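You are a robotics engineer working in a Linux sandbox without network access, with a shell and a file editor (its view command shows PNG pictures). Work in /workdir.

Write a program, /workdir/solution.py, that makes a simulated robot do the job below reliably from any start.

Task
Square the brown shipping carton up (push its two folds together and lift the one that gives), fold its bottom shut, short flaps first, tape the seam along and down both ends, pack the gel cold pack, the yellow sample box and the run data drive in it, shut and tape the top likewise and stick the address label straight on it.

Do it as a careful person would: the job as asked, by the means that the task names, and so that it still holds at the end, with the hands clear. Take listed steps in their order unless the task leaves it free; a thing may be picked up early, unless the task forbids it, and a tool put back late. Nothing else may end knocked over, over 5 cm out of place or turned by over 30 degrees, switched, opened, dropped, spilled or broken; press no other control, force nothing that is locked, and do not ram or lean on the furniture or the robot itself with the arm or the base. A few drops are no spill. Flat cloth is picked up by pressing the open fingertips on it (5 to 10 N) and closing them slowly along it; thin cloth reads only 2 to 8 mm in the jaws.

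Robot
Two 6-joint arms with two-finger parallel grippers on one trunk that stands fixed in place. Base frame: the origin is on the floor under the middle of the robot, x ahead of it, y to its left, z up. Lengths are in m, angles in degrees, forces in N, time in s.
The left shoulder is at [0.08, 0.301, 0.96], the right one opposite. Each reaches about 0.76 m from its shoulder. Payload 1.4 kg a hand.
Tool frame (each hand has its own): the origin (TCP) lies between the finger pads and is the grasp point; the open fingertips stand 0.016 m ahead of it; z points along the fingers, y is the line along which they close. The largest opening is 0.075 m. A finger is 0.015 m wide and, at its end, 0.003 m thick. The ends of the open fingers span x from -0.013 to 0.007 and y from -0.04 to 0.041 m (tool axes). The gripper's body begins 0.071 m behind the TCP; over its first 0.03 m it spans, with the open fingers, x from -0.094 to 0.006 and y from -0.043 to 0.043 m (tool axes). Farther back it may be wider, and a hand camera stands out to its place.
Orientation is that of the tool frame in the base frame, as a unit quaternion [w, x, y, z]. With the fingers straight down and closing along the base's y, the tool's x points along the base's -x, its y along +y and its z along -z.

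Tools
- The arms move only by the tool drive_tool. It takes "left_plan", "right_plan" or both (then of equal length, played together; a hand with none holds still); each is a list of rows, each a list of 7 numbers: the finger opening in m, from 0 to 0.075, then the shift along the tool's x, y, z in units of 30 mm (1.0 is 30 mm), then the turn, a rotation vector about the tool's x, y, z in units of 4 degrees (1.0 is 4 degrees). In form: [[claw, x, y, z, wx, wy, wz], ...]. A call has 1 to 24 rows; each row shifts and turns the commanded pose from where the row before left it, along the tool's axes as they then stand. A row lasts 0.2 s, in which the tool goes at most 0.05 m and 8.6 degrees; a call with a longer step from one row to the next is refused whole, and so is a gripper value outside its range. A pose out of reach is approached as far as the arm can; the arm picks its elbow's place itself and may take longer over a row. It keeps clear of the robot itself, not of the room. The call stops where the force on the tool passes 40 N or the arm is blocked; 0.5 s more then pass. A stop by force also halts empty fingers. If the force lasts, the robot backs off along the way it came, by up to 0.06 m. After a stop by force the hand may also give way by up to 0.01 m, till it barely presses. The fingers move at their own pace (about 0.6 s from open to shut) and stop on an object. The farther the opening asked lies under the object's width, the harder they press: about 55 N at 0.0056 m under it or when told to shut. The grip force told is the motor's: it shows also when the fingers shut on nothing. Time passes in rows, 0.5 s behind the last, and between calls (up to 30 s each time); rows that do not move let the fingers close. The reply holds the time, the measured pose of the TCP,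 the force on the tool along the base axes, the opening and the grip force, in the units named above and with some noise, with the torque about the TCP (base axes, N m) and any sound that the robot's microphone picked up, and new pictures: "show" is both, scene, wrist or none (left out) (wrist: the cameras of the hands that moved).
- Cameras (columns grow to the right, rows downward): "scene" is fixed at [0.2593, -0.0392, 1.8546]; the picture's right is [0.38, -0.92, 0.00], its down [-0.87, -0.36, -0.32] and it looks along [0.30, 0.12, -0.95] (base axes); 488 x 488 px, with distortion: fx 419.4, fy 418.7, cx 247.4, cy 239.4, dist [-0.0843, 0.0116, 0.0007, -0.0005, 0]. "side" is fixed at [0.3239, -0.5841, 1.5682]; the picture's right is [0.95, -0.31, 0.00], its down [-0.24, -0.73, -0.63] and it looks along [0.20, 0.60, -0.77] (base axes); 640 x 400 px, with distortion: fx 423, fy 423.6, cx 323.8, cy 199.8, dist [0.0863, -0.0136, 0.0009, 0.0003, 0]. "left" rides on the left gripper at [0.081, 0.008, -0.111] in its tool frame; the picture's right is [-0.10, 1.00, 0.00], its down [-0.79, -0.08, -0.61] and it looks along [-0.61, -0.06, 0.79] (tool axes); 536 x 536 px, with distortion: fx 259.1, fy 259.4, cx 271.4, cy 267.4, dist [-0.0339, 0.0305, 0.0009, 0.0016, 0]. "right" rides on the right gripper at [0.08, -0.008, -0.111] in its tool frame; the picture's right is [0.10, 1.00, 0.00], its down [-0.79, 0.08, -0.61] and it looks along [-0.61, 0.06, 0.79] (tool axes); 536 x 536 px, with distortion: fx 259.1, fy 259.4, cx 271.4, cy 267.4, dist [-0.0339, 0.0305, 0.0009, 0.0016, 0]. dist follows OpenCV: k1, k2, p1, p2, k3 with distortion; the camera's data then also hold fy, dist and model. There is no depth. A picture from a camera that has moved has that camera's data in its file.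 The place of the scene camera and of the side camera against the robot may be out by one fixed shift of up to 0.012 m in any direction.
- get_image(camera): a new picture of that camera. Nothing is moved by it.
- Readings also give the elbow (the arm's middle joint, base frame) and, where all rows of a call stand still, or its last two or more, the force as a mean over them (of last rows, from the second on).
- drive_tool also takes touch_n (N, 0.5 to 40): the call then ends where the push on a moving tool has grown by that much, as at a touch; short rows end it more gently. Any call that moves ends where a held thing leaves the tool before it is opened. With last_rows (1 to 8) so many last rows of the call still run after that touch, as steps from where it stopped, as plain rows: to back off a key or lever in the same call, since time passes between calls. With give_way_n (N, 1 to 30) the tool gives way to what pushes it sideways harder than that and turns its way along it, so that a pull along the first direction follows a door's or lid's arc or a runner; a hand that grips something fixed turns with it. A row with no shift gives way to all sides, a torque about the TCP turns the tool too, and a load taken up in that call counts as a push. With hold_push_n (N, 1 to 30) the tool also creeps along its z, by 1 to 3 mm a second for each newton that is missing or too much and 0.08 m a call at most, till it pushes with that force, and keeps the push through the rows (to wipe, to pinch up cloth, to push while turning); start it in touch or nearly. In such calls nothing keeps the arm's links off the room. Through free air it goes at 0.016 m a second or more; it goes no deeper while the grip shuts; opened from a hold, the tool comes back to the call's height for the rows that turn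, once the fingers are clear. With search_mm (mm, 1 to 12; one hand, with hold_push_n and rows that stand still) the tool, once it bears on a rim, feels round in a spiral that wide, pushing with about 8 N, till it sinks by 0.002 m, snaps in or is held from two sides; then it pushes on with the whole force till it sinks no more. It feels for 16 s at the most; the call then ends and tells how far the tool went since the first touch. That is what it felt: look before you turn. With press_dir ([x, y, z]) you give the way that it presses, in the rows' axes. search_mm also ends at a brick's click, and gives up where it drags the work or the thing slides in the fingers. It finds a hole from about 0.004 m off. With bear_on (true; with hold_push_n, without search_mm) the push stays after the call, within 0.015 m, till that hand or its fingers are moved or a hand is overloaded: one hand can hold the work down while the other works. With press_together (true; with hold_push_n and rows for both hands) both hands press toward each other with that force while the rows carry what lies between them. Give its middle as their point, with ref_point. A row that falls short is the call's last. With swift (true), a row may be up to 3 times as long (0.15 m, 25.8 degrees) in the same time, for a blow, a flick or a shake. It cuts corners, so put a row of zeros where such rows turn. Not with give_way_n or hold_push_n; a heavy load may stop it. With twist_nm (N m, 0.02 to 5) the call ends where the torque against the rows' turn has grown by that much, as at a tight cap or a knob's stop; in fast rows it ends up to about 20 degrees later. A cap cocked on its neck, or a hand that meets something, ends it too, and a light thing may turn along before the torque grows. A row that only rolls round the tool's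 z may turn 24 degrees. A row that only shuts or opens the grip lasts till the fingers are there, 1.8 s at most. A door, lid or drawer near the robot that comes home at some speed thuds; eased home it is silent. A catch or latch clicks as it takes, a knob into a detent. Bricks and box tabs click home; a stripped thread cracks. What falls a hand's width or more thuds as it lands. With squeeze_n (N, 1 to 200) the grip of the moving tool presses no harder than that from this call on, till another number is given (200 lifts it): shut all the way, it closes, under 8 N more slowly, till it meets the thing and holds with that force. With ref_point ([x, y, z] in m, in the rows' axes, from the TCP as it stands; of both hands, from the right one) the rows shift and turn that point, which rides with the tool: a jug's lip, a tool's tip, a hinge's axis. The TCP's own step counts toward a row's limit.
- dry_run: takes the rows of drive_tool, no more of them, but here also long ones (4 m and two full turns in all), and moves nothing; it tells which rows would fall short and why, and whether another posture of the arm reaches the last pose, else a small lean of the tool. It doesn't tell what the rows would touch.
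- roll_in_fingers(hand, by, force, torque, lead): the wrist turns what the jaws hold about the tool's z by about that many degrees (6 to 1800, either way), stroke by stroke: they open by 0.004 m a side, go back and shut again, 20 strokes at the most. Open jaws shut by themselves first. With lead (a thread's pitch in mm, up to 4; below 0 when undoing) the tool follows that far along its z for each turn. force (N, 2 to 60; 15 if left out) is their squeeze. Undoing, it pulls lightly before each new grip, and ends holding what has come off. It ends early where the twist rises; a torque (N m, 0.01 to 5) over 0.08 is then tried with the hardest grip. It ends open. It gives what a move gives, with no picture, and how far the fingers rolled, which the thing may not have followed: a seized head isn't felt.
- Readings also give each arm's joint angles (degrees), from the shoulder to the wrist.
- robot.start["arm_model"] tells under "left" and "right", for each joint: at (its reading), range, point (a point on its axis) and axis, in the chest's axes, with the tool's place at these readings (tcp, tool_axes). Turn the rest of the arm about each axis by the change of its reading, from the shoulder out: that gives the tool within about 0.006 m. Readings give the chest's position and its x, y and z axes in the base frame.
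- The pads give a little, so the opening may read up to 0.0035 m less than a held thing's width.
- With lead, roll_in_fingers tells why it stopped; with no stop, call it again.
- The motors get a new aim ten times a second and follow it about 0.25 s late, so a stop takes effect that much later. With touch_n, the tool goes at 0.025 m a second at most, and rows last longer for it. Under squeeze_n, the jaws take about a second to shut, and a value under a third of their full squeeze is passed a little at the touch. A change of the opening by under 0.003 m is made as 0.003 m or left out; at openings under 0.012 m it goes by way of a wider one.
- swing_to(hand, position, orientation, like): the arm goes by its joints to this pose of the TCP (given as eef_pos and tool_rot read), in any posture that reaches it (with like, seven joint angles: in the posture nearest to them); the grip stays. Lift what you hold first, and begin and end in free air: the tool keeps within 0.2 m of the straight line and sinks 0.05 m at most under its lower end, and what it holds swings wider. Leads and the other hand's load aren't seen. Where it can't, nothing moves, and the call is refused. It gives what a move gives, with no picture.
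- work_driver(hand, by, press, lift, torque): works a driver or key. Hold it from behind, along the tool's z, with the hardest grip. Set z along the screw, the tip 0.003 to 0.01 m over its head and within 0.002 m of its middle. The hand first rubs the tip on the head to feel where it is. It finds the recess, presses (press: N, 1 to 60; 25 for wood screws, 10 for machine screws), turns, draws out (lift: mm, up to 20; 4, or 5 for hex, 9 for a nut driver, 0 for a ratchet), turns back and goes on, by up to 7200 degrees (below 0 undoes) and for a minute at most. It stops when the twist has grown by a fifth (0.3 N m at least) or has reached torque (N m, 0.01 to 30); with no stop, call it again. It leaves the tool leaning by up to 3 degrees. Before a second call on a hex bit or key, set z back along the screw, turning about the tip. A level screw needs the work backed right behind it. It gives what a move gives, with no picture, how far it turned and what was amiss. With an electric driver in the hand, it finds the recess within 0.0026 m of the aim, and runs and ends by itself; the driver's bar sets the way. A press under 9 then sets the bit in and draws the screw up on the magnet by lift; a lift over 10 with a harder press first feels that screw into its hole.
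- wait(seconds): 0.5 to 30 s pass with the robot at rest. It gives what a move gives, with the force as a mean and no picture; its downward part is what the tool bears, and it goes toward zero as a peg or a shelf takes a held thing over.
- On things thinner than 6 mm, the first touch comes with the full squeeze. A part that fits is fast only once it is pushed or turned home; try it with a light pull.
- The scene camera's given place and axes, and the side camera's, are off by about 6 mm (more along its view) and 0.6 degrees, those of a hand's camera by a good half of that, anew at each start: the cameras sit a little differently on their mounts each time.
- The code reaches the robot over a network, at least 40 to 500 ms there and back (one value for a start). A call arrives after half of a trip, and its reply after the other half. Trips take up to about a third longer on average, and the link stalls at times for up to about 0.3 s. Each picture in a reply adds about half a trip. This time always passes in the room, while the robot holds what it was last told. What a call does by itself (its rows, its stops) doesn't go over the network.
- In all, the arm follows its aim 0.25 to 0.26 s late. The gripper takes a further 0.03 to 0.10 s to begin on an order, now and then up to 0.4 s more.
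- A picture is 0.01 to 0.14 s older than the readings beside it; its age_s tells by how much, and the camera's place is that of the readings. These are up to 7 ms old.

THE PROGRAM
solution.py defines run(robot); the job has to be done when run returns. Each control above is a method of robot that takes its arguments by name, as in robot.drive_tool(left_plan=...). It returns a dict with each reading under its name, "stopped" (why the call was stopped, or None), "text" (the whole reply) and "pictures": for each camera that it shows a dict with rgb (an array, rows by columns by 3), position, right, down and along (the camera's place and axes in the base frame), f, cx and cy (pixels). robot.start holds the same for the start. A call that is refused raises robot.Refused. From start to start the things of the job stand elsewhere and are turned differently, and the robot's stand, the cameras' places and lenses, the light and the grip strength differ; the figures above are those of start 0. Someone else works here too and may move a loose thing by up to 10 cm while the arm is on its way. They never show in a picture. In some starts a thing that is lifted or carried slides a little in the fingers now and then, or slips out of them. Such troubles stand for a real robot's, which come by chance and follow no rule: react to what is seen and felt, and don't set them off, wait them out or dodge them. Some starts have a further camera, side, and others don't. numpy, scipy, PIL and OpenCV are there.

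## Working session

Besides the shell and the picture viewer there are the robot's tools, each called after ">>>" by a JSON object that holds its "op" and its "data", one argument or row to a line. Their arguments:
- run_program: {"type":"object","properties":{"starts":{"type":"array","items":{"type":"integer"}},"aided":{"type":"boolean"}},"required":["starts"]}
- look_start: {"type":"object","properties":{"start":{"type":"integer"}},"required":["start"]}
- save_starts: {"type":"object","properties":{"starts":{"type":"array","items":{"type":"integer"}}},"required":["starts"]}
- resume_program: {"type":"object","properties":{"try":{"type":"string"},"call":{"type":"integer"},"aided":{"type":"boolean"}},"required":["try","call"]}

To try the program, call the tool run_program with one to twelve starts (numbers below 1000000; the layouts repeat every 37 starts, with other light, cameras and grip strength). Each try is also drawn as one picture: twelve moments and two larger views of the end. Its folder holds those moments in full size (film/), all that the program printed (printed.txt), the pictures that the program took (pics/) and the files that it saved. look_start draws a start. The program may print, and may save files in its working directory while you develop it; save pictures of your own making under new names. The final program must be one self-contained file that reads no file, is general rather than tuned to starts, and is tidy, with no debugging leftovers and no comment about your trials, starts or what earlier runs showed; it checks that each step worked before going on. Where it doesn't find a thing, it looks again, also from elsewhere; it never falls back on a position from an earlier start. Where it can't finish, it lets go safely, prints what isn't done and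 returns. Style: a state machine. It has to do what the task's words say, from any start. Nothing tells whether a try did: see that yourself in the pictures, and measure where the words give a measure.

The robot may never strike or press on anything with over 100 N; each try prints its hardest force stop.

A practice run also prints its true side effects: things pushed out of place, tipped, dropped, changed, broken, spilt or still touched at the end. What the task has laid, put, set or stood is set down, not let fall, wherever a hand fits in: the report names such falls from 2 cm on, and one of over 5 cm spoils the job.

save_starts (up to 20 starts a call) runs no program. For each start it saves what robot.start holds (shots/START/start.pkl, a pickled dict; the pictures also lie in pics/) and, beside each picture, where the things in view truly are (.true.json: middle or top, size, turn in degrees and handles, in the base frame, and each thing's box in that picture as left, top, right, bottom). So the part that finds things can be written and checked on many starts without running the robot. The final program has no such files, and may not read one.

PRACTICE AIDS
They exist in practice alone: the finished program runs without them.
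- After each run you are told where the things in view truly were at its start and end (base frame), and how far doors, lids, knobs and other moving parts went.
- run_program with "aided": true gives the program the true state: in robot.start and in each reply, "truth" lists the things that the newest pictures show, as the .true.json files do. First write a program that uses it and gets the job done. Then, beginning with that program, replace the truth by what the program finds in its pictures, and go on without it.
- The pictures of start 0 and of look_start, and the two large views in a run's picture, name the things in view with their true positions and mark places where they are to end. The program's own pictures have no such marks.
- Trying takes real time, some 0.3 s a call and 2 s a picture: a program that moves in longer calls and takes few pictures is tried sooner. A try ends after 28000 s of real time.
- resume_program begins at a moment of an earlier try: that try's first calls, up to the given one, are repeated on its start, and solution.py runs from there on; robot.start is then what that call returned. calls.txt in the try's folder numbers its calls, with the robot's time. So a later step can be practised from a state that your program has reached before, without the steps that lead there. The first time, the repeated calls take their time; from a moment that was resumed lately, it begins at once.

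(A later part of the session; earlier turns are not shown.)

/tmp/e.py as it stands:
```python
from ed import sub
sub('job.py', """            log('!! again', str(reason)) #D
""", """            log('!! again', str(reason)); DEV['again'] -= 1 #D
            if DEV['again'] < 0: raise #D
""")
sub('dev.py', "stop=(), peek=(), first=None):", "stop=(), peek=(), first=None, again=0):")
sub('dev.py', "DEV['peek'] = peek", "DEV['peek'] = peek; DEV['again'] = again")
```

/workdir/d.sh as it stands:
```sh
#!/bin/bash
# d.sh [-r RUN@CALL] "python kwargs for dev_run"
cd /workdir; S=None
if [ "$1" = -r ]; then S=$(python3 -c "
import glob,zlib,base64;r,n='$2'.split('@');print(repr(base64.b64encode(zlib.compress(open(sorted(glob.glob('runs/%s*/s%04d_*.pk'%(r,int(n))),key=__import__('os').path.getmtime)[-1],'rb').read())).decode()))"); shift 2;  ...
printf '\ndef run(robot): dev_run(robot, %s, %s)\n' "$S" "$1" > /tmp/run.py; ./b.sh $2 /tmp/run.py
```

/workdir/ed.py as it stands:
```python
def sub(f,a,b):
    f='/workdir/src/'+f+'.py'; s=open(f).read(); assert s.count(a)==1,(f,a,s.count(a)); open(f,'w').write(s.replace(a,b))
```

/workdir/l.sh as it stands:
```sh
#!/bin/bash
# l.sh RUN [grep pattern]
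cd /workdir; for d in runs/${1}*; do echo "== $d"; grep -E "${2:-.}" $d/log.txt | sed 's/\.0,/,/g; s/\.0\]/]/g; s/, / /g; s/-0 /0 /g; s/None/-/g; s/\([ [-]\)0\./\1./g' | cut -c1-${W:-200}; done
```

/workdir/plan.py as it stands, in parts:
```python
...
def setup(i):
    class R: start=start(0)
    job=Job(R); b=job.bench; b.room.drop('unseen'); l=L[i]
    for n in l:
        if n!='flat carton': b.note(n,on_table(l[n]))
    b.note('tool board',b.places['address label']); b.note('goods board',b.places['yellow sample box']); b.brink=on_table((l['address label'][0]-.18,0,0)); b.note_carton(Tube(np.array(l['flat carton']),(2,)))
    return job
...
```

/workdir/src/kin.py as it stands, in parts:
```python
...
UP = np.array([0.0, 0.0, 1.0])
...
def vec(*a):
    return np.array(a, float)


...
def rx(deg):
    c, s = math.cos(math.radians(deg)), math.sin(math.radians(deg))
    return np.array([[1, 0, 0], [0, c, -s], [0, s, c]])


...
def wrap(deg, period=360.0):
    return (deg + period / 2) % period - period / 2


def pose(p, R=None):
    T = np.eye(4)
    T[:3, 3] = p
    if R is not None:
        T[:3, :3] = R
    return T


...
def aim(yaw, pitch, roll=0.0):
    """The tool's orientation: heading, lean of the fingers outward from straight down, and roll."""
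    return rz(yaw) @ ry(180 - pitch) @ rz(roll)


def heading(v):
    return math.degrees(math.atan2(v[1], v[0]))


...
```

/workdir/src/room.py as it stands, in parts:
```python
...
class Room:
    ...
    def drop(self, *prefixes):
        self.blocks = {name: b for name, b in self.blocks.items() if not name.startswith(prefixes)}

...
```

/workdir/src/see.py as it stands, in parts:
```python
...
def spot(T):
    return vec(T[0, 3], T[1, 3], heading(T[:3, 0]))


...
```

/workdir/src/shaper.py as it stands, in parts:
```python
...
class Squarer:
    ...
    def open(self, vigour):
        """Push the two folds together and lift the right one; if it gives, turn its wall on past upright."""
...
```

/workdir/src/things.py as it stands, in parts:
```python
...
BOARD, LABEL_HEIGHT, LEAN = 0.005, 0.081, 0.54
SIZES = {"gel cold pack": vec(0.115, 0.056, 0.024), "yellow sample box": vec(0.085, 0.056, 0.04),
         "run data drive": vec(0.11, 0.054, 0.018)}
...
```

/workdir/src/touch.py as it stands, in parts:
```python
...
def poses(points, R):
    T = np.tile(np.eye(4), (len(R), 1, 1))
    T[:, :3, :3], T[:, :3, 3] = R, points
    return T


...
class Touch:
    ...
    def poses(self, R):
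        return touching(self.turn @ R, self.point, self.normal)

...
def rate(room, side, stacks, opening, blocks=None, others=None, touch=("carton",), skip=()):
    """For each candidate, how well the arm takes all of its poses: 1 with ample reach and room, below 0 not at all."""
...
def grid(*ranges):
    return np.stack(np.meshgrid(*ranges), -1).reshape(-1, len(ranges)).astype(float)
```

>>> {"op": "resume_program", "data": {
  "try": "068_start4",
  "call": 267,
  "aided": true
}}

```text
start 4: the program ran to its end; ended at 563 s after 39 calls; force stops 0; side effects: parcel gun is still touched; picture: runs/069_start4/film.png
truly, at the start (base frame, m): brown shipping carton middle [0.413, 0.067, 0.742], turned -55.0 degrees; gel cold pack middle [0.467, 0.517, 0.757], turned -168.0 degrees; brown shipping carton inside top [0.376, 0.041, 0.828], turned -55.0 degrees; yellow sample box middle [0.476, 0.425, 0.765], turned -171.0 degrees; run data drive middle [0.485, 0.333, 0.754], turned -175.0 degrees; address label middle [0.399, -0.475, 0.821], turned -84.0 degrees; brown shipping carton front bottom flap middle [0.336, 0.013, 0.742], turned to 0.0 degrees (shut 90.0, open 0.0); brown shipping carton left bottom flap middle [0.319, 0.044, 0.749], turned to 0.0 degrees (shut 90.0, open 0.0); brown shipping carton back bottom flap middle [0.434, -0.126, 0.752], turned to 0.0 degrees (shut 90.0, open 0.0); outgoing goods board middle [0.476, 0.425, 0.742], turned -174.0 degrees; brown shipping carton left top flap middle [0.466, 0.148, 0.749], turned to 0.0 degrees (shut 90.0, open 0.0); brown shipping carton left wall middle [0.392, 0.096, 0.749], turned to 2.0 degrees (shut 90.0, open 0.0); brown shipping carton front top flap middle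 [0.489, 0.121, 0.742], turned to 0.0 degrees (shut 90.0, open 0.0); brown shipping carton back wall middle [0.511, -0.072, 0.752], turned to 178.0 degrees (shut 90.0, open 0.0); blue tape gun middle [0.427, -0.317, 0.774], turned 16.0 degrees; brown shipping carton back top flap middle [0.587, -0.018, 0.752], turned to 0.0 degrees (shut 90.0, open 0.0)
truly, at the end (base frame, m): brown shipping carton middle [0.296, -0.147, 0.876], turned -46.0 degrees; gel cold pack middle [0.467, 0.517, 0.757], turned -168.0 degrees; yellow sample box middle [0.476, 0.425, 0.765], turned -171.0 degrees; run data drive middle [0.485, 0.333, 0.754], turned -175.0 degrees; address label middle [0.399, -0.475, 0.821], turned -84.0 degrees; blue tape gun middle [0.303, -0.399, 0.89], turned 159.0 degrees; label feeder middle [0.424, -0.472, 0.782], turned -84.0 degrees; packing tool board middle [0.446, -0.395, 0.742], turned -84.0 degrees; brown shipping carton right wall middle [0.444, -0.175, 0.876], turned to 89.2 degrees (shut 90.0, open 0.0); brown shipping carton left bottom flap middle [0.305, -0.031, 0.923], turned to 90.0 degrees (shut 90.0, open 0.0); brown shipping carton right top flap middle [0.444, -0.175, 0.787], turned to -0.0 degrees (shut 90.0, open 0.0); brown shipping carton right bottom flap middle [0.415, -0.144, 0.922], turned to 91.9 degrees (shut 90.0, open 0.0); brown shipping carton left wall middle [0.275, 0.0, 0.876], turned to 89.2 degrees (shut 90.0, open 0.0); brown shipping carton back bottom flap middle [0.399, -0.051, 0.955], turned to 49.1 degrees (shut 90.0, open 0.0); brown shipping carton front top flap middle [0.296, -0.147, 0.783], turned to 0.2 degrees (shut 90.0, open 0.0); brown shipping carton front bottom flap middle [0.321, -0.123, 0.954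], turned to 51.5 degrees (shut 90.0, open 0.0)
truly, parts that move: brown shipping carton front bottom flap turns from 90 (shut) to 0 (open) degrees: 0 at the start, -1.3 to 89.7 on the way, 51.5 at the end; brown shipping carton left bottom flap turns from 90 (shut) to 0 (open) degrees: 0 at the start, 0 to 90.2 on the way, 90 at the end; brown shipping carton back bottom flap turns from 90 (shut) to 0 (open) degrees: 0 at the start, -1.5 to 86.3 on the way, 49.1 at the end; brown shipping carton left top flap turns from 90 (shut) to 0 (open) degrees: 0 at the start, 0 to 0.1 on the way, 0.1 at the end; brown shipping carton left wall turns from 90 (shut) to 0 (open) degrees: 2 at the start, 2 to 89.2 on the way, 89.2 at the end; brown shipping carton front top flap turns from 90 (shut) to 0 (open) degrees: 0 at the start, -0.3 to 1.2 on the way, 0.2 at the end; brown shipping carton back wall turns from 90 (shut) to 0 (open) degrees: 178 at the start, 90.8 to 178 on the way, 90.8 at the end; brown shipping carton back top flap turns from 90 (shut) to 0 (open) degrees: 0 at the start, 0 to 4.1 on the way, 1.3 at the end
```

```bash
cd /workdir && sed -i "s/'job.py'/'job'/; s/'dev.py'/'dev'/" /tmp/e.py && PYTHONPATH=. python3 /tmp/e.py && ./d.sh -r 068@267 "peek=('tape','turn_over')" && echo built; sed -n 50,80p lib.py
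```

```text
built
    for f in sorted(glob.glob(f'/workdir/runs/{run}/p[0-9]*.pkl') or glob.glob(f'/workdir/runs/{run}_*/p[0-9]*.pkl')):
        i=int(f.split('/')[-1][1:4]); n=f.split('_')[-1][:-4]
        if ids is not None and i not in ids: continue
        d=pickle.load(open(f,'rb')); d['rgb']=cv2.imread(f[:-3]+'png')[...,::-1].copy(); q=both(lambda k:ik(k,read_pose(d['r'],k),AS_READ)[0])
        c=Camera(d,n,q.get(n)); c.i=i; c.d=d
        if 'faults' in d: FAULTS.update(d['faults']); c.T=c.place(d['mount'][n]); room.load=d['load']
        for k in SIDES: b=room.balls(k,q[k],d['r'][k+'_grip_width']); c.hide(b[0][0],b[1]+(.001 if k==n else .006))
        V.append(c)
    return V
def bare_eyes(names=('scene','side')):
    e=Eyes.__new__(Eyes); e.fixed=list(names); e.mount={n:np.zeros(6) for n in (*names,*SIDES)}; FAULTS.update(both(lambda k:np.zeros(12))); return e
def tri(V,px):
    A=np.zeros((3,3)); b=np.zeros(3)
    for v,p in zip(V,px): d=v.rays(vec(*p)); M=np.eye(3)-np.outer(d,d); A+=M; b+=M@v.T[:3,3]
    return np.linalg.solve(A,b)
def why(room,side,T,op=0,other=None,skip=(),touch=('carton','table')):
    q,m=ik(side,T); c,r=room.balls(side,q,op); N=['tip']*2+['fin']*2+['fb']*4+['body']*4+['motor','cam','brk']+['load']*len(room.load[side])+['wrist','pitch','elbow','fore','fore','fore','up','up','up','sh']; o=[]
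    for n in room.blocks:
        if n.startswith(skip): continue
        R=Room(); R.blocks={n:room.blocks[n]}; g=(R.distance(c[0])-r)[:-1]
        if n.startswith(touch): g[:4]=1
        o.append((round(float(g.min()),3),n,N[g.argmin()]))
    o.append((round(float(apart((c[:,:-10],r[:-10]),(c[:,-3:],r[-3:]+.02))[0]),3),'own'))
    if other is not None: o.append((round(float(apart(shy((c,r)),shy(other))[0]),3),'other'))
    return q.round(),round(m),sorted(o)[:2]
def job_at(run,n,pic=None):
    """Job restored from a snapshot, readings of a picture (else the told joints)"""
    class R: start=start(0)
    job=Job(R); d,f,_=pickle.load(open(sorted(glob.glob(f'/workdir/runs/{run}*/s{n:04d}_*.pk'),key=os.path.getmtime)[-1],'rb')); FAULTS.update(f)
    P=dict(job=job,bench=job.bench,arms=job.arms,room=job.bench.room,eyes=job.bench.eyes,**{k:v for k,v in vars(job).items() if k in('gun','packer','labeller','taper')})
    for m,o in P.items():
```

>>> {"op": "resume_program", "data": {
  "try": "068_start4",
  "call": 267,
  "aided": true
}}

```text
start 4: the program ran to its end; ended at 692 s after 122 calls; force stops 0; side effects: none; picture: runs/070_start4/film.png
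truly, at the start (base frame, m): brown shipping carton middle [0.413, 0.067, 0.742], turned -55.0 degrees; gel cold pack middle [0.467, 0.517, 0.757], turned -168.0 degrees; brown shipping carton inside top [0.376, 0.041, 0.828], turned -55.0 degrees; yellow sample box middle [0.476, 0.425, 0.765], turned -171.0 degrees; run data drive middle [0.485, 0.333, 0.754], turned -175.0 degrees; address label middle [0.399, -0.475, 0.821], turned -84.0 degrees; brown shipping carton front bottom flap middle [0.336, 0.013, 0.742], turned to 0.0 degrees (shut 90.0, open 0.0); brown shipping carton left bottom flap middle [0.319, 0.044, 0.749], turned to 0.0 degrees (shut 90.0, open 0.0); brown shipping carton back bottom flap middle [0.434, -0.126, 0.752], turned to 0.0 degrees (shut 90.0, open 0.0); outgoing goods board middle [0.476, 0.425, 0.742], turned -174.0 degrees; brown shipping carton left top flap middle [0.466, 0.148, 0.749], turned to 0.0 degrees (shut 90.0, open 0.0); brown shipping carton left wall middle [0.392, 0.096, 0.749], turned to 2.0 degrees (shut 90.0, open 0.0); brown shipping carton front top flap middle [0.489, 0.121, 0.742], turned to 0.0 degrees (shut 90.0, open 0.0); brown shipping carton back wall middle [0.511, -0.072, 0.752], turned to 178.0 degrees (shut 90.0, open 0.0); blue tape gun middle [0.427, -0.317, 0.774], turned 16.0 degrees; brown shipping carton back top flap middle [0.587, -0.018, 0.752], turned to 0.0 degrees (shut 90.0, open 0.0)
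truly, at the end (base frame, m): brown shipping carton middle [0.478, 0.01, 0.792], turned -56.0 degrees; gel cold pack middle [0.467, 0.517, 0.757], turned -168.0 degrees; yellow sample box middle [0.476, 0.425, 0.765], turned -171.0 degrees; run data drive middle [0.485, 0.333, 0.754], turned -175.0 degrees; address label middle [0.399, -0.475, 0.821], turned -84.0 degrees; brown shipping carton left top flap middle [0.34, 0.058, 0.882], turned to 1.1 degrees (shut 90.0, open 0.0); brown shipping carton back top flap middle [0.339, -0.093, 0.886], turned to 1.3 degrees (shut 90.0, open 0.0); brown shipping carton left wall middle [0.339, 0.059, 0.792], turned to 87.8 degrees (shut 90.0, open 0.0); brown shipping carton front top flap middle [0.477, 0.01, 0.886], turned to 0.6 degrees (shut 90.0, open 0.0); brown shipping carton right top flap middle [0.477, -0.142, 0.882], turned to -0.0 degrees (shut 90.0, open 0.0); brown shipping carton back wall middle [0.338, -0.093, 0.792], turned to 92.2 degrees (shut 90.0, open 0.0); brown shipping carton left bottom flap middle [0.365, 0.024, 0.746], turned to 90.0 degrees (shut 90.0, open 0.0); brown shipping carton right wall middle [0.476, -0.142, 0.792], turned to 87.8 degrees (shut 90.0, open 0.0); brown shipping carton front bottom flap middle [0.442, -0.014, 0.742], turned to 90.2 degrees (shut 90.0, open 0.0); brown shipping carton right bottom flap middle [0.451, -0.108, 0.746], turned to 90.0 degrees (shut 90.0, open 0.0)
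truly, parts that move: brown shipping carton front bottom flap turns from 90 (shut) to 0 (open) degrees: 0 at the start, 0 to 90.3 on the way, 90.2 at the end; brown shipping carton left bottom flap turns from 90 (shut) to 0 (open) degrees: 0 at the start, 0 to 90 on the way, 90 at the end; brown shipping carton back bottom flap turns from 90 (shut) to 0 (open) degrees: 0 at the start, 0 to 90.3 on the way, 90.2 at the end; brown shipping carton left top flap turns from 90 (shut) to 0 (open) degrees: 0 at the start, 0 to 1.1 on the way, 1.1 at the end; brown shipping carton left wall turns from 90 (shut) to 0 (open) degrees: 2 at the start, 2 to 87.8 on the way, 87.8 at the end; brown shipping carton front top flap turns from 90 (shut) to 0 (open) degrees: 0 at the start, 0 to 0.6 on the way, 0.6 at the end; brown shipping carton back wall turns from 90 (shut) to 0 (open) degrees: 178 at the start, 92.2 to 178 on the way, 92.2 at the end; brown shipping carton back top flap turns from 90 (shut) to 0 (open) degrees: 0 at the start, 0 to 2 on the way, 1.3 at the end
```

```bash
cd /workdir; W=210 ./l.sh 070 | tail -42; ls runs/070*/*.pk
```

```text
   roll -.136 -.035 -30: 1 l [-1 76 53] [0 0 -9] r [-2 -132 19] [1 5 -1] p130 in [.368 -.092 .921 44] tilt 90 wall 88 b [90 92 90 90] t [0 - - 2]
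   roll -.136 -.012 -30: 1 l [-1 77 53] [0 0 -9] r [-1 -132 42] [0 5 -1] p131 in [.368 -.091 .921 44] tilt 90 wall 88 b [90 92 90 90] t [0 - - 2]
   roll -.136 -.012 -30: 0 l [-1 77 54] [0 0 -10] r [0 -131 43] [0 5 -1] p132 in [.368 -.091 .921 44] tilt 90 wall 88 b [90 92 90 90] t [0 - - 2]
   skip -.118 .017 l [-1 76 53] [0 0 -9] r [0 -117 68] [0 0 -0] p133 in [.368 -.092 .921 44] tilt 90 wall 88 b [90 92 90 90] t [0 - - 2]
   roll -.118 .012 -30: 1 l [-1 76 53] [0 0 -9] r [-1 -120 64] [0 0 -4] p134 in [.368 -.092 .921 44] tilt 90 wall 88 b [90 92 90 90] t [0 - - 2]
   roll -.118 .012 -30: 0 l [-1 76 53] [0 0 -9] r [1 -119 64] [0 0 -5] p135 in [.368 -.092 .921 44] tilt 90 wall 88 b [90 92 90 90] t [0 - - 2]
   roll -.090 .012 -30: 1 l [-1 76 53] [0 0 -9] r [2 -96 64] [0 0 -5] p136 in [.368 -.092 .921 44] tilt 90 wall 88 b [90 92 90 90] t [0 - - 2]
   roll -.060 .012 -30: 1 l [-1 76 53] [0 0 -9] r [1 -65 65] [1 1 -5] p137 in [.368 -.092 .921 44] tilt 90 wall 88 b [90 92 90 90] t [0 - - 2]
   roll -.060 .012 -30: 0 l [-1 76 53] [0 0 -9] r [1 -65 65] [0 1 -5] p138 in [.368 -.092 .921 44] tilt 90 wall 88 b [90 92 90 90] t [0 - - 2]
   roll -.060 .012 -30: 0 l [60 20 53] [0 0 -7] r [1 -62 64] [-1 0 -4] p139 in [.368 -.092 .921 44] tilt 90 wall 88 b [90 92 90 90] t [0 - - 1]
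   roll -.060 .012 -30: 0 l [60 19 53] [0 0 -7] r [2 -62 64] [-1 0 -4] p140 in [.368 -.092 .921 44] tilt 90 wall 88 b [90 92 90 90] t [0 - - 1]
   roll -.030 .012 -16: 1 l [60 20 53] [0 0 -7] r [1 -32 64] [-1 0 -5] p141 in [.368 -.092 .921 44] tilt 90 wall 88 b [90 92 90 90] t [0 - - 1]
   roll -.001 .012 -2: 1 l [60 20 53] [0 0 -7] r [-1 -3 65] [0 0 -5] p142 in [.368 -.092 .921 44] tilt 90 wall 88 b [90 92 90 90] t [0 - - 1]
  >>#321 ['heard: rip rip']
   roll .029 .012 12: 1 l [60 20 53] [0 0 -7] r [-2 26 66] [1 0 -6] p143 in [.368 -.092 .921 44] tilt 90 wall 88 b [90 92 90 90] t [0 - - 1]
   roll .059 .012 26: 1 l [60 20 53] [0 0 -7] r [0 55 64] [2 0 -7] p144 in [.368 -.092 .921 44] tilt 90 wall 88 b [90 92 90 90] t [0 - - 1]
   roll .088 .012 40: 1 l [60 20 53] [0 0 -7] r [-2 86 64] [2 -1 -7] p145 in [.368 -.092 .921 44] tilt 90 wall 88 b [90 92 90 90] t [0 - - 1]
   roll .118 .012 54: 1 l [60 20 53] [0 0 -7] r [-1 115 63] [0 0 -5] p146 in [.368 -.092 .921 44] tilt 90 wall 88 b [90 92 90 90] t [0 - - 1]
   roll .118 .012 54: 0 l [60 20 53] [0 0 -7] r [-1 116 63] [1 -1 -6] p147 in [.368 -.092 .921 44] tilt 90 wall 88 b [90 92 90 90] t [0 - - 1]
   skip .141 -.012 l [60 20 53] [0 0 -7] r [-3 140 40] [1 -1 -1] p148 in [.368 -.092 .921 44] tilt 90 wall 88 b [90 92 90 90] t [0 - - 1]
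   roll .136 -.012 54: 1 l [60 21 50] [0 2 -16] r [-5 133 40] [1 -5 -0] p149 in [.368 -.092 .921 44] tilt 90 wall 88 b [90 92 90 90] t [0 - - 1]
   roll .136 -.012 54: 0 l [60 21 50] [0 2 -16] r [-2 131 42] [1 -5 -1] p150 in [.368 -.092 .921 44] tilt 90 wall 88 b [90 92 90 90] t [0 - - 1]
   roll .136 -.035 54: 1 l [60 21 50] [0 2 -16] r [1 131 19] [0 -5 -1] p151 in [.368 -.092 .921 44] tilt 90 wall 88 b [90 92 90 90] t [0 - - 1]
   roll .136 -.058 54: 1 l [60 21 50] [0 2 -16] r [1 132 -6] [0 -6 -1] p152 in [.368 -.092 .921 44] tilt 90 wall 88 b [90 92 90 90] t [0 - - 1]
   roll .136 -.058 54: 0 l [60 21 50] [0 2 -16] r [1 131 -6] [0 -5 -1] p153 in [.368 -.092 .921 44] tilt 90 wall 88 b [90 92 90 90] t [0 - - 1]
  >>#347 ["right hand out of reach approached as far as the arm can: row 4 (row 4: the arm would meet the robot's body; short by .005 m and .0 degrees)"]
  >>#348 ["right hand out of reach approached as far as the arm can: row 1 (row 1: the arm would meet the robot's body; short by .027 m and 1.0 degrees)"]
  >>#349 ["right hand out of reach approached as far as the arm can: row 1 (row 1: the arm would meet the robot's body; short by .029 m and 1.0 degrees)"]
   skip .161 .060 l [60 21 50] [0 2 -16] r [-1 156 6] [2 -2 -5] p154 in [.368 -.092 .921 44] tilt 90 wall 88 b [90 92 90 90] t [0 - - 1]
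rips {'right end': 2 'seam': 9 'left end': 3}
STATE park_gun #351 sim 606 real 334 cpu 3
  >>#352 ['heard: snap']
SEE p158 Inverted [.368 -.095 43.318] [86 84 87 84] .82 | in [.368 -.092 .921 44] tilt 90 wall - b [90 92 90 90]
STATE turn_over #367 sim 640 real 405 cpu 3
station [.37 -.09 45] 1.0
station [.38 -.06 35] .8
rating move the carton .91
glance carton p162 .88 .893
   conveyed l [59 142 39] [-1 -6 1] r [26 -105 55] [1 5 -0] p163 in [.371 -.067 .826 34] tilt 64 wall 88 b [90 90 90 90] t [1 0 1 1]
   landed l [57 139 -40] [-1 -5 -1] r [26 -107 -32] [1 6 -0] p164 in [.406 -.039 .748 34] tilt 90 wall 88 b [90 90 90 90] t [1 0 1 1]
SEE p168 Upright [.41 -.041 34.216] [1 -1 1 1] .71 | in [.406 -.039 .748 34] tilt 90 wall 88 b [90 90 90 90] t [1 0 1 1]
END done #389 real 492
runs/070_start4/s0267_tape.pk
runs/070_start4/s0351_park_gun.pk
runs/070_start4/s0367_turn_over.pk
```

View /workdir/runs/070_start4/film.png

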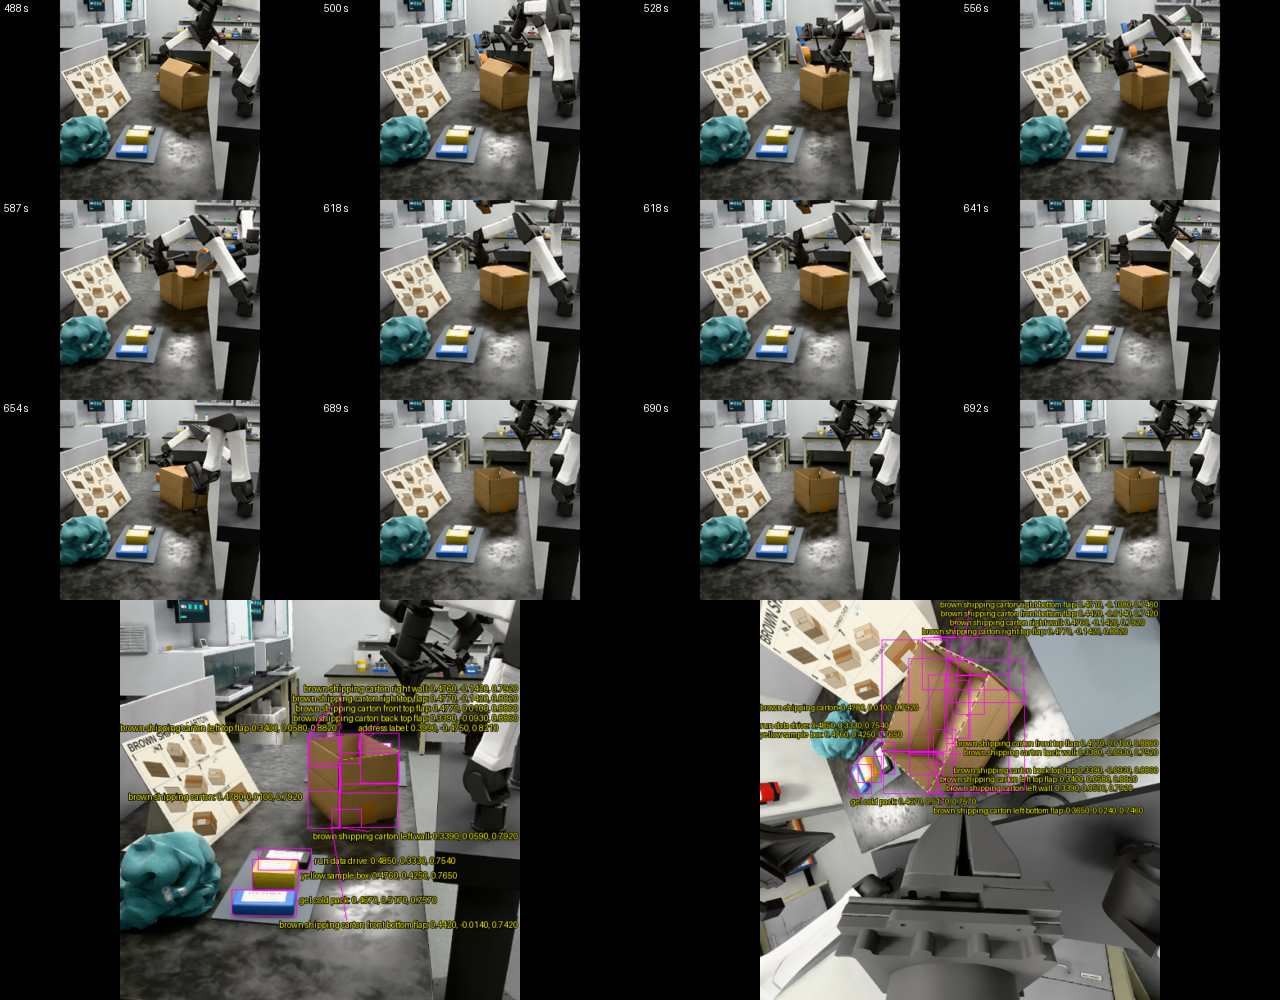

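```bash
cd /workdir && grep -n "^def \|^[A-Z_, ]* = " src/kin.py src/cam.py | cut -c1-150; sed -n '/^def aim/,/^$/p;/^def tip_at/,/^$/p' src/kin.py; cat > /tmp/a.py <<'EOF'
exec(open('plan.py').read().split('def one')[0])
OPEN_TIPS = np.array([(x, y, 0.016) for x in (-0.013, 0.007) for y in (-0.04, 0.04)])
G = grid(range(-60, 61, 10), (0, 5, -5, 10, -10, 15, -15), (0, 180))
R = np.array([rx(t) @ aim(0, p, r) for p, t, r in G]); low = (OPEN_TIPS @ R.transpose(0, 2, 1))[..., 2].min(1)
for i in range(37):
    job=setup(i); b=job.bench; b.room.drop('carton'); o=[]
    for n,size in SIZES.items():
        F=b.places[n]; T=F@poses(np.outer(BOARD+np.maximum(size[2]/2,-low)+.004,UP),R)
        v=rate(b.room,'left',[T,pose(.07*UP)@T],.075,touch=('table','goods board'),skip=(n,))
        k=np.argmax(np.minimum(v,.4)*3-np.abs(G[:,0])/80-np.abs(G[:,1])/20); s=spot(F); d=s[:2]-(.06,.3)
        if v[k]<.35 or abs(G[k,0])>15 or abs(G[k,1])>5: o.append('%s r%.2f rel%d p%d t%d v%.1f'%(n[:3],np.hypot(*d),wrap(s[2]-heading(vec(*d,0)),180),*G[k,:2],v[k]))
    if o: print(i,o)
EOF
./p /tmp/a.py
```

```text
src/kin.py:8:SIDES = ("left", "right")
src/kin.py:9:SIGN = {"left": 1.0, "right": -1.0}
src/kin.py:10:UP = np.array([0.0, 0.0, 1.0])
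src/kin.py:11:Q_LOW = np.array([-148.0, -88.0, 2.0, -88.0, 2.0, -118.0])
src/kin.py:12:Q_HIGH = np.array([173.0, 118.0, 175.0, 88.0, 178.0, 118.0])
src/kin.py:13:STIFFNESS = np.array([80.0, 80.0, 80.0, 10.0, 10.0, 10.0])
src/kin.py:14:STICTION = np.array([0.22, 0.6, 0.5, 0.55, 0.3, 0.3])
src/kin.py:15:TIP = np.array([0.0, 0.0, 0.016])
src/kin.py:16:WRIST_TO_TCP = np.array([0.044, 0.0, 0.1663])
src/kin.py:17:TABLE = 0.74
src/kin.py:20:FAULTS = {side: np.zeros(12) for side in SIDES}
src/kin.py:21:AS_READ = np.zeros(12)
src/kin.py:24:def vec(*a):
src/kin.py:28:def unit(v):
src/kin.py:33:def rot(axis, deg):
src/kin.py:37:def rx(deg):
src/kin.py:42:def ry(deg):
src/kin.py:47:def rz(deg):
src/kin.py:52:def rotvec(R):
src/kin.py:56:def from_rotvec(v):
src/kin.py:60:def angle_of(R):
src/kin.py:64:def wrap(deg, period=360.0):
src/kin.py:68:def pose(p, R=None):
src/kin.py:69:    T = np.eye(4)
src/kin.py:76:def inv(T):
src/kin.py:80:def apply(T, p):
src/kin.py:84:def axes(z, x):
src/kin.py:91:def moved(T, shift):
src/kin.py:95:def nudge(x):
src/kin.py:99:def tip_at(p, R):
src/kin.py:104:def aim(yaw, pitch, roll=0.0):
src/kin.py:109:def heading(v):
src/kin.py:113:def sin(deg):
src/kin.py:117:def cos(deg):
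src/kin.py:121:def blend(A, B, t):
src/kin.py:122:    R = A[:3, :3] @ from_rotvec(rotvec(A[:3, :3].T @ B[:3, :3]) * t)
src/kin.py:126:def spins(axis, deg):
src/kin.py:130:    R = np.zeros((len(c), 3, 3))
src/kin.py:135:def footing(side, faults):
src/kin.py:140:def arm_points(side, Q, faults=None):
src/kin.py:143:    Q = np.atleast_2d(Q) + zero
src/kin.py:144:    Y = base[:3, :3] @ spins(2, -s * Q[:, 0])
src/kin.py:148:    C = Y @ spins(1, Q[:, 1] + Q[:, 2] + Q[:, 3])
src/kin.py:150:    T = np.tile(np.eye(4), (len(Q), 1, 1))
src/kin.py:156:def fk(side, q, faults=None):
src/kin.py:160:def ik_rows(side, T, faults=None):
src/kin.py:163:    T = inv(base) @ T
src/kin.py:166:    M = spins(2, -yaw) @ T[:, :3, :3]
src/kin.py:177:    Q = np.column_stack([-s * yaw, a, b, c - a - b, 90 - s * beta, -s * gamma]) - zero
src/kin.py:182:def ik(side, T, faults=None):
src/kin.py:187:def jacobian(side, q):
src/kin.py:189:    T = arm_points(side, np.vstack([q, q + 0.01 * np.eye(6)]))[4]
src/kin.py:190:    D = T[1:, :3, :3] @ T[0, :3, :3].T
src/cam.py:4:ANY_HUE = (-2, -1, 361, 362)
src/cam.py:5:COLOURS = {
src/cam.py:19:def likeness(rgb, colour):
src/cam.py:41:        T = self.given @ nudge(mount)
def tip_at(p, R):
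    """The tool pose that has the ends of the fingers at p."""
    return pose(np.asarray(p, float) - R @ TIP, R)

def aim(yaw, pitch, roll=0.0):
    """The tool's orientation: heading, lean of the fingers outward from straight down, and roll."""
    return rz(yaw) @ ry(180 - pitch) @ rz(roll)

0 ['gel r0.59 rel0 p30 t0 v0.5', 'yel r0.61 rel-13 p40 t0 v0.8', 'run r0.65 rel-24 p50 t0 v0.5']
2 ['run r0.54 rel-27 p20 t0 v0.5']
3 ['run r0.51 rel19 p-20 t0 v0.6']
5 ['yel r0.53 rel49 p-20 t0 v0.7', 'run r0.60 rel51 p-50 t0 v0.5']
11 ['gel r0.57 rel-82 p0 t-15 v0.4']
15 ['gel r0.52 rel-12 p-20 t0 v0.5']
16 ['gel r0.53 rel-45 p-20 t0 v0.5']
17 ['run r0.52 rel84 p0 t0 v0.3']
20 ['gel r0.61 rel-75 p-50 t-15 v-0.2']
21 ['gel r0.61 rel88 p0 t-15 v-1.9']
27 ['gel r0.57 rel-19 p-30 t0 v0.5', 'yel r0.53 rel-15 p-20 t0 v0.8', 'run r0.51 rel-9 p-20 t0 v0.5']
31 ['gel r0.53 rel-40 p-20 t0 v0.5']
36 ['gel r0.51 rel-44 p-20 t0 v0.6']
```

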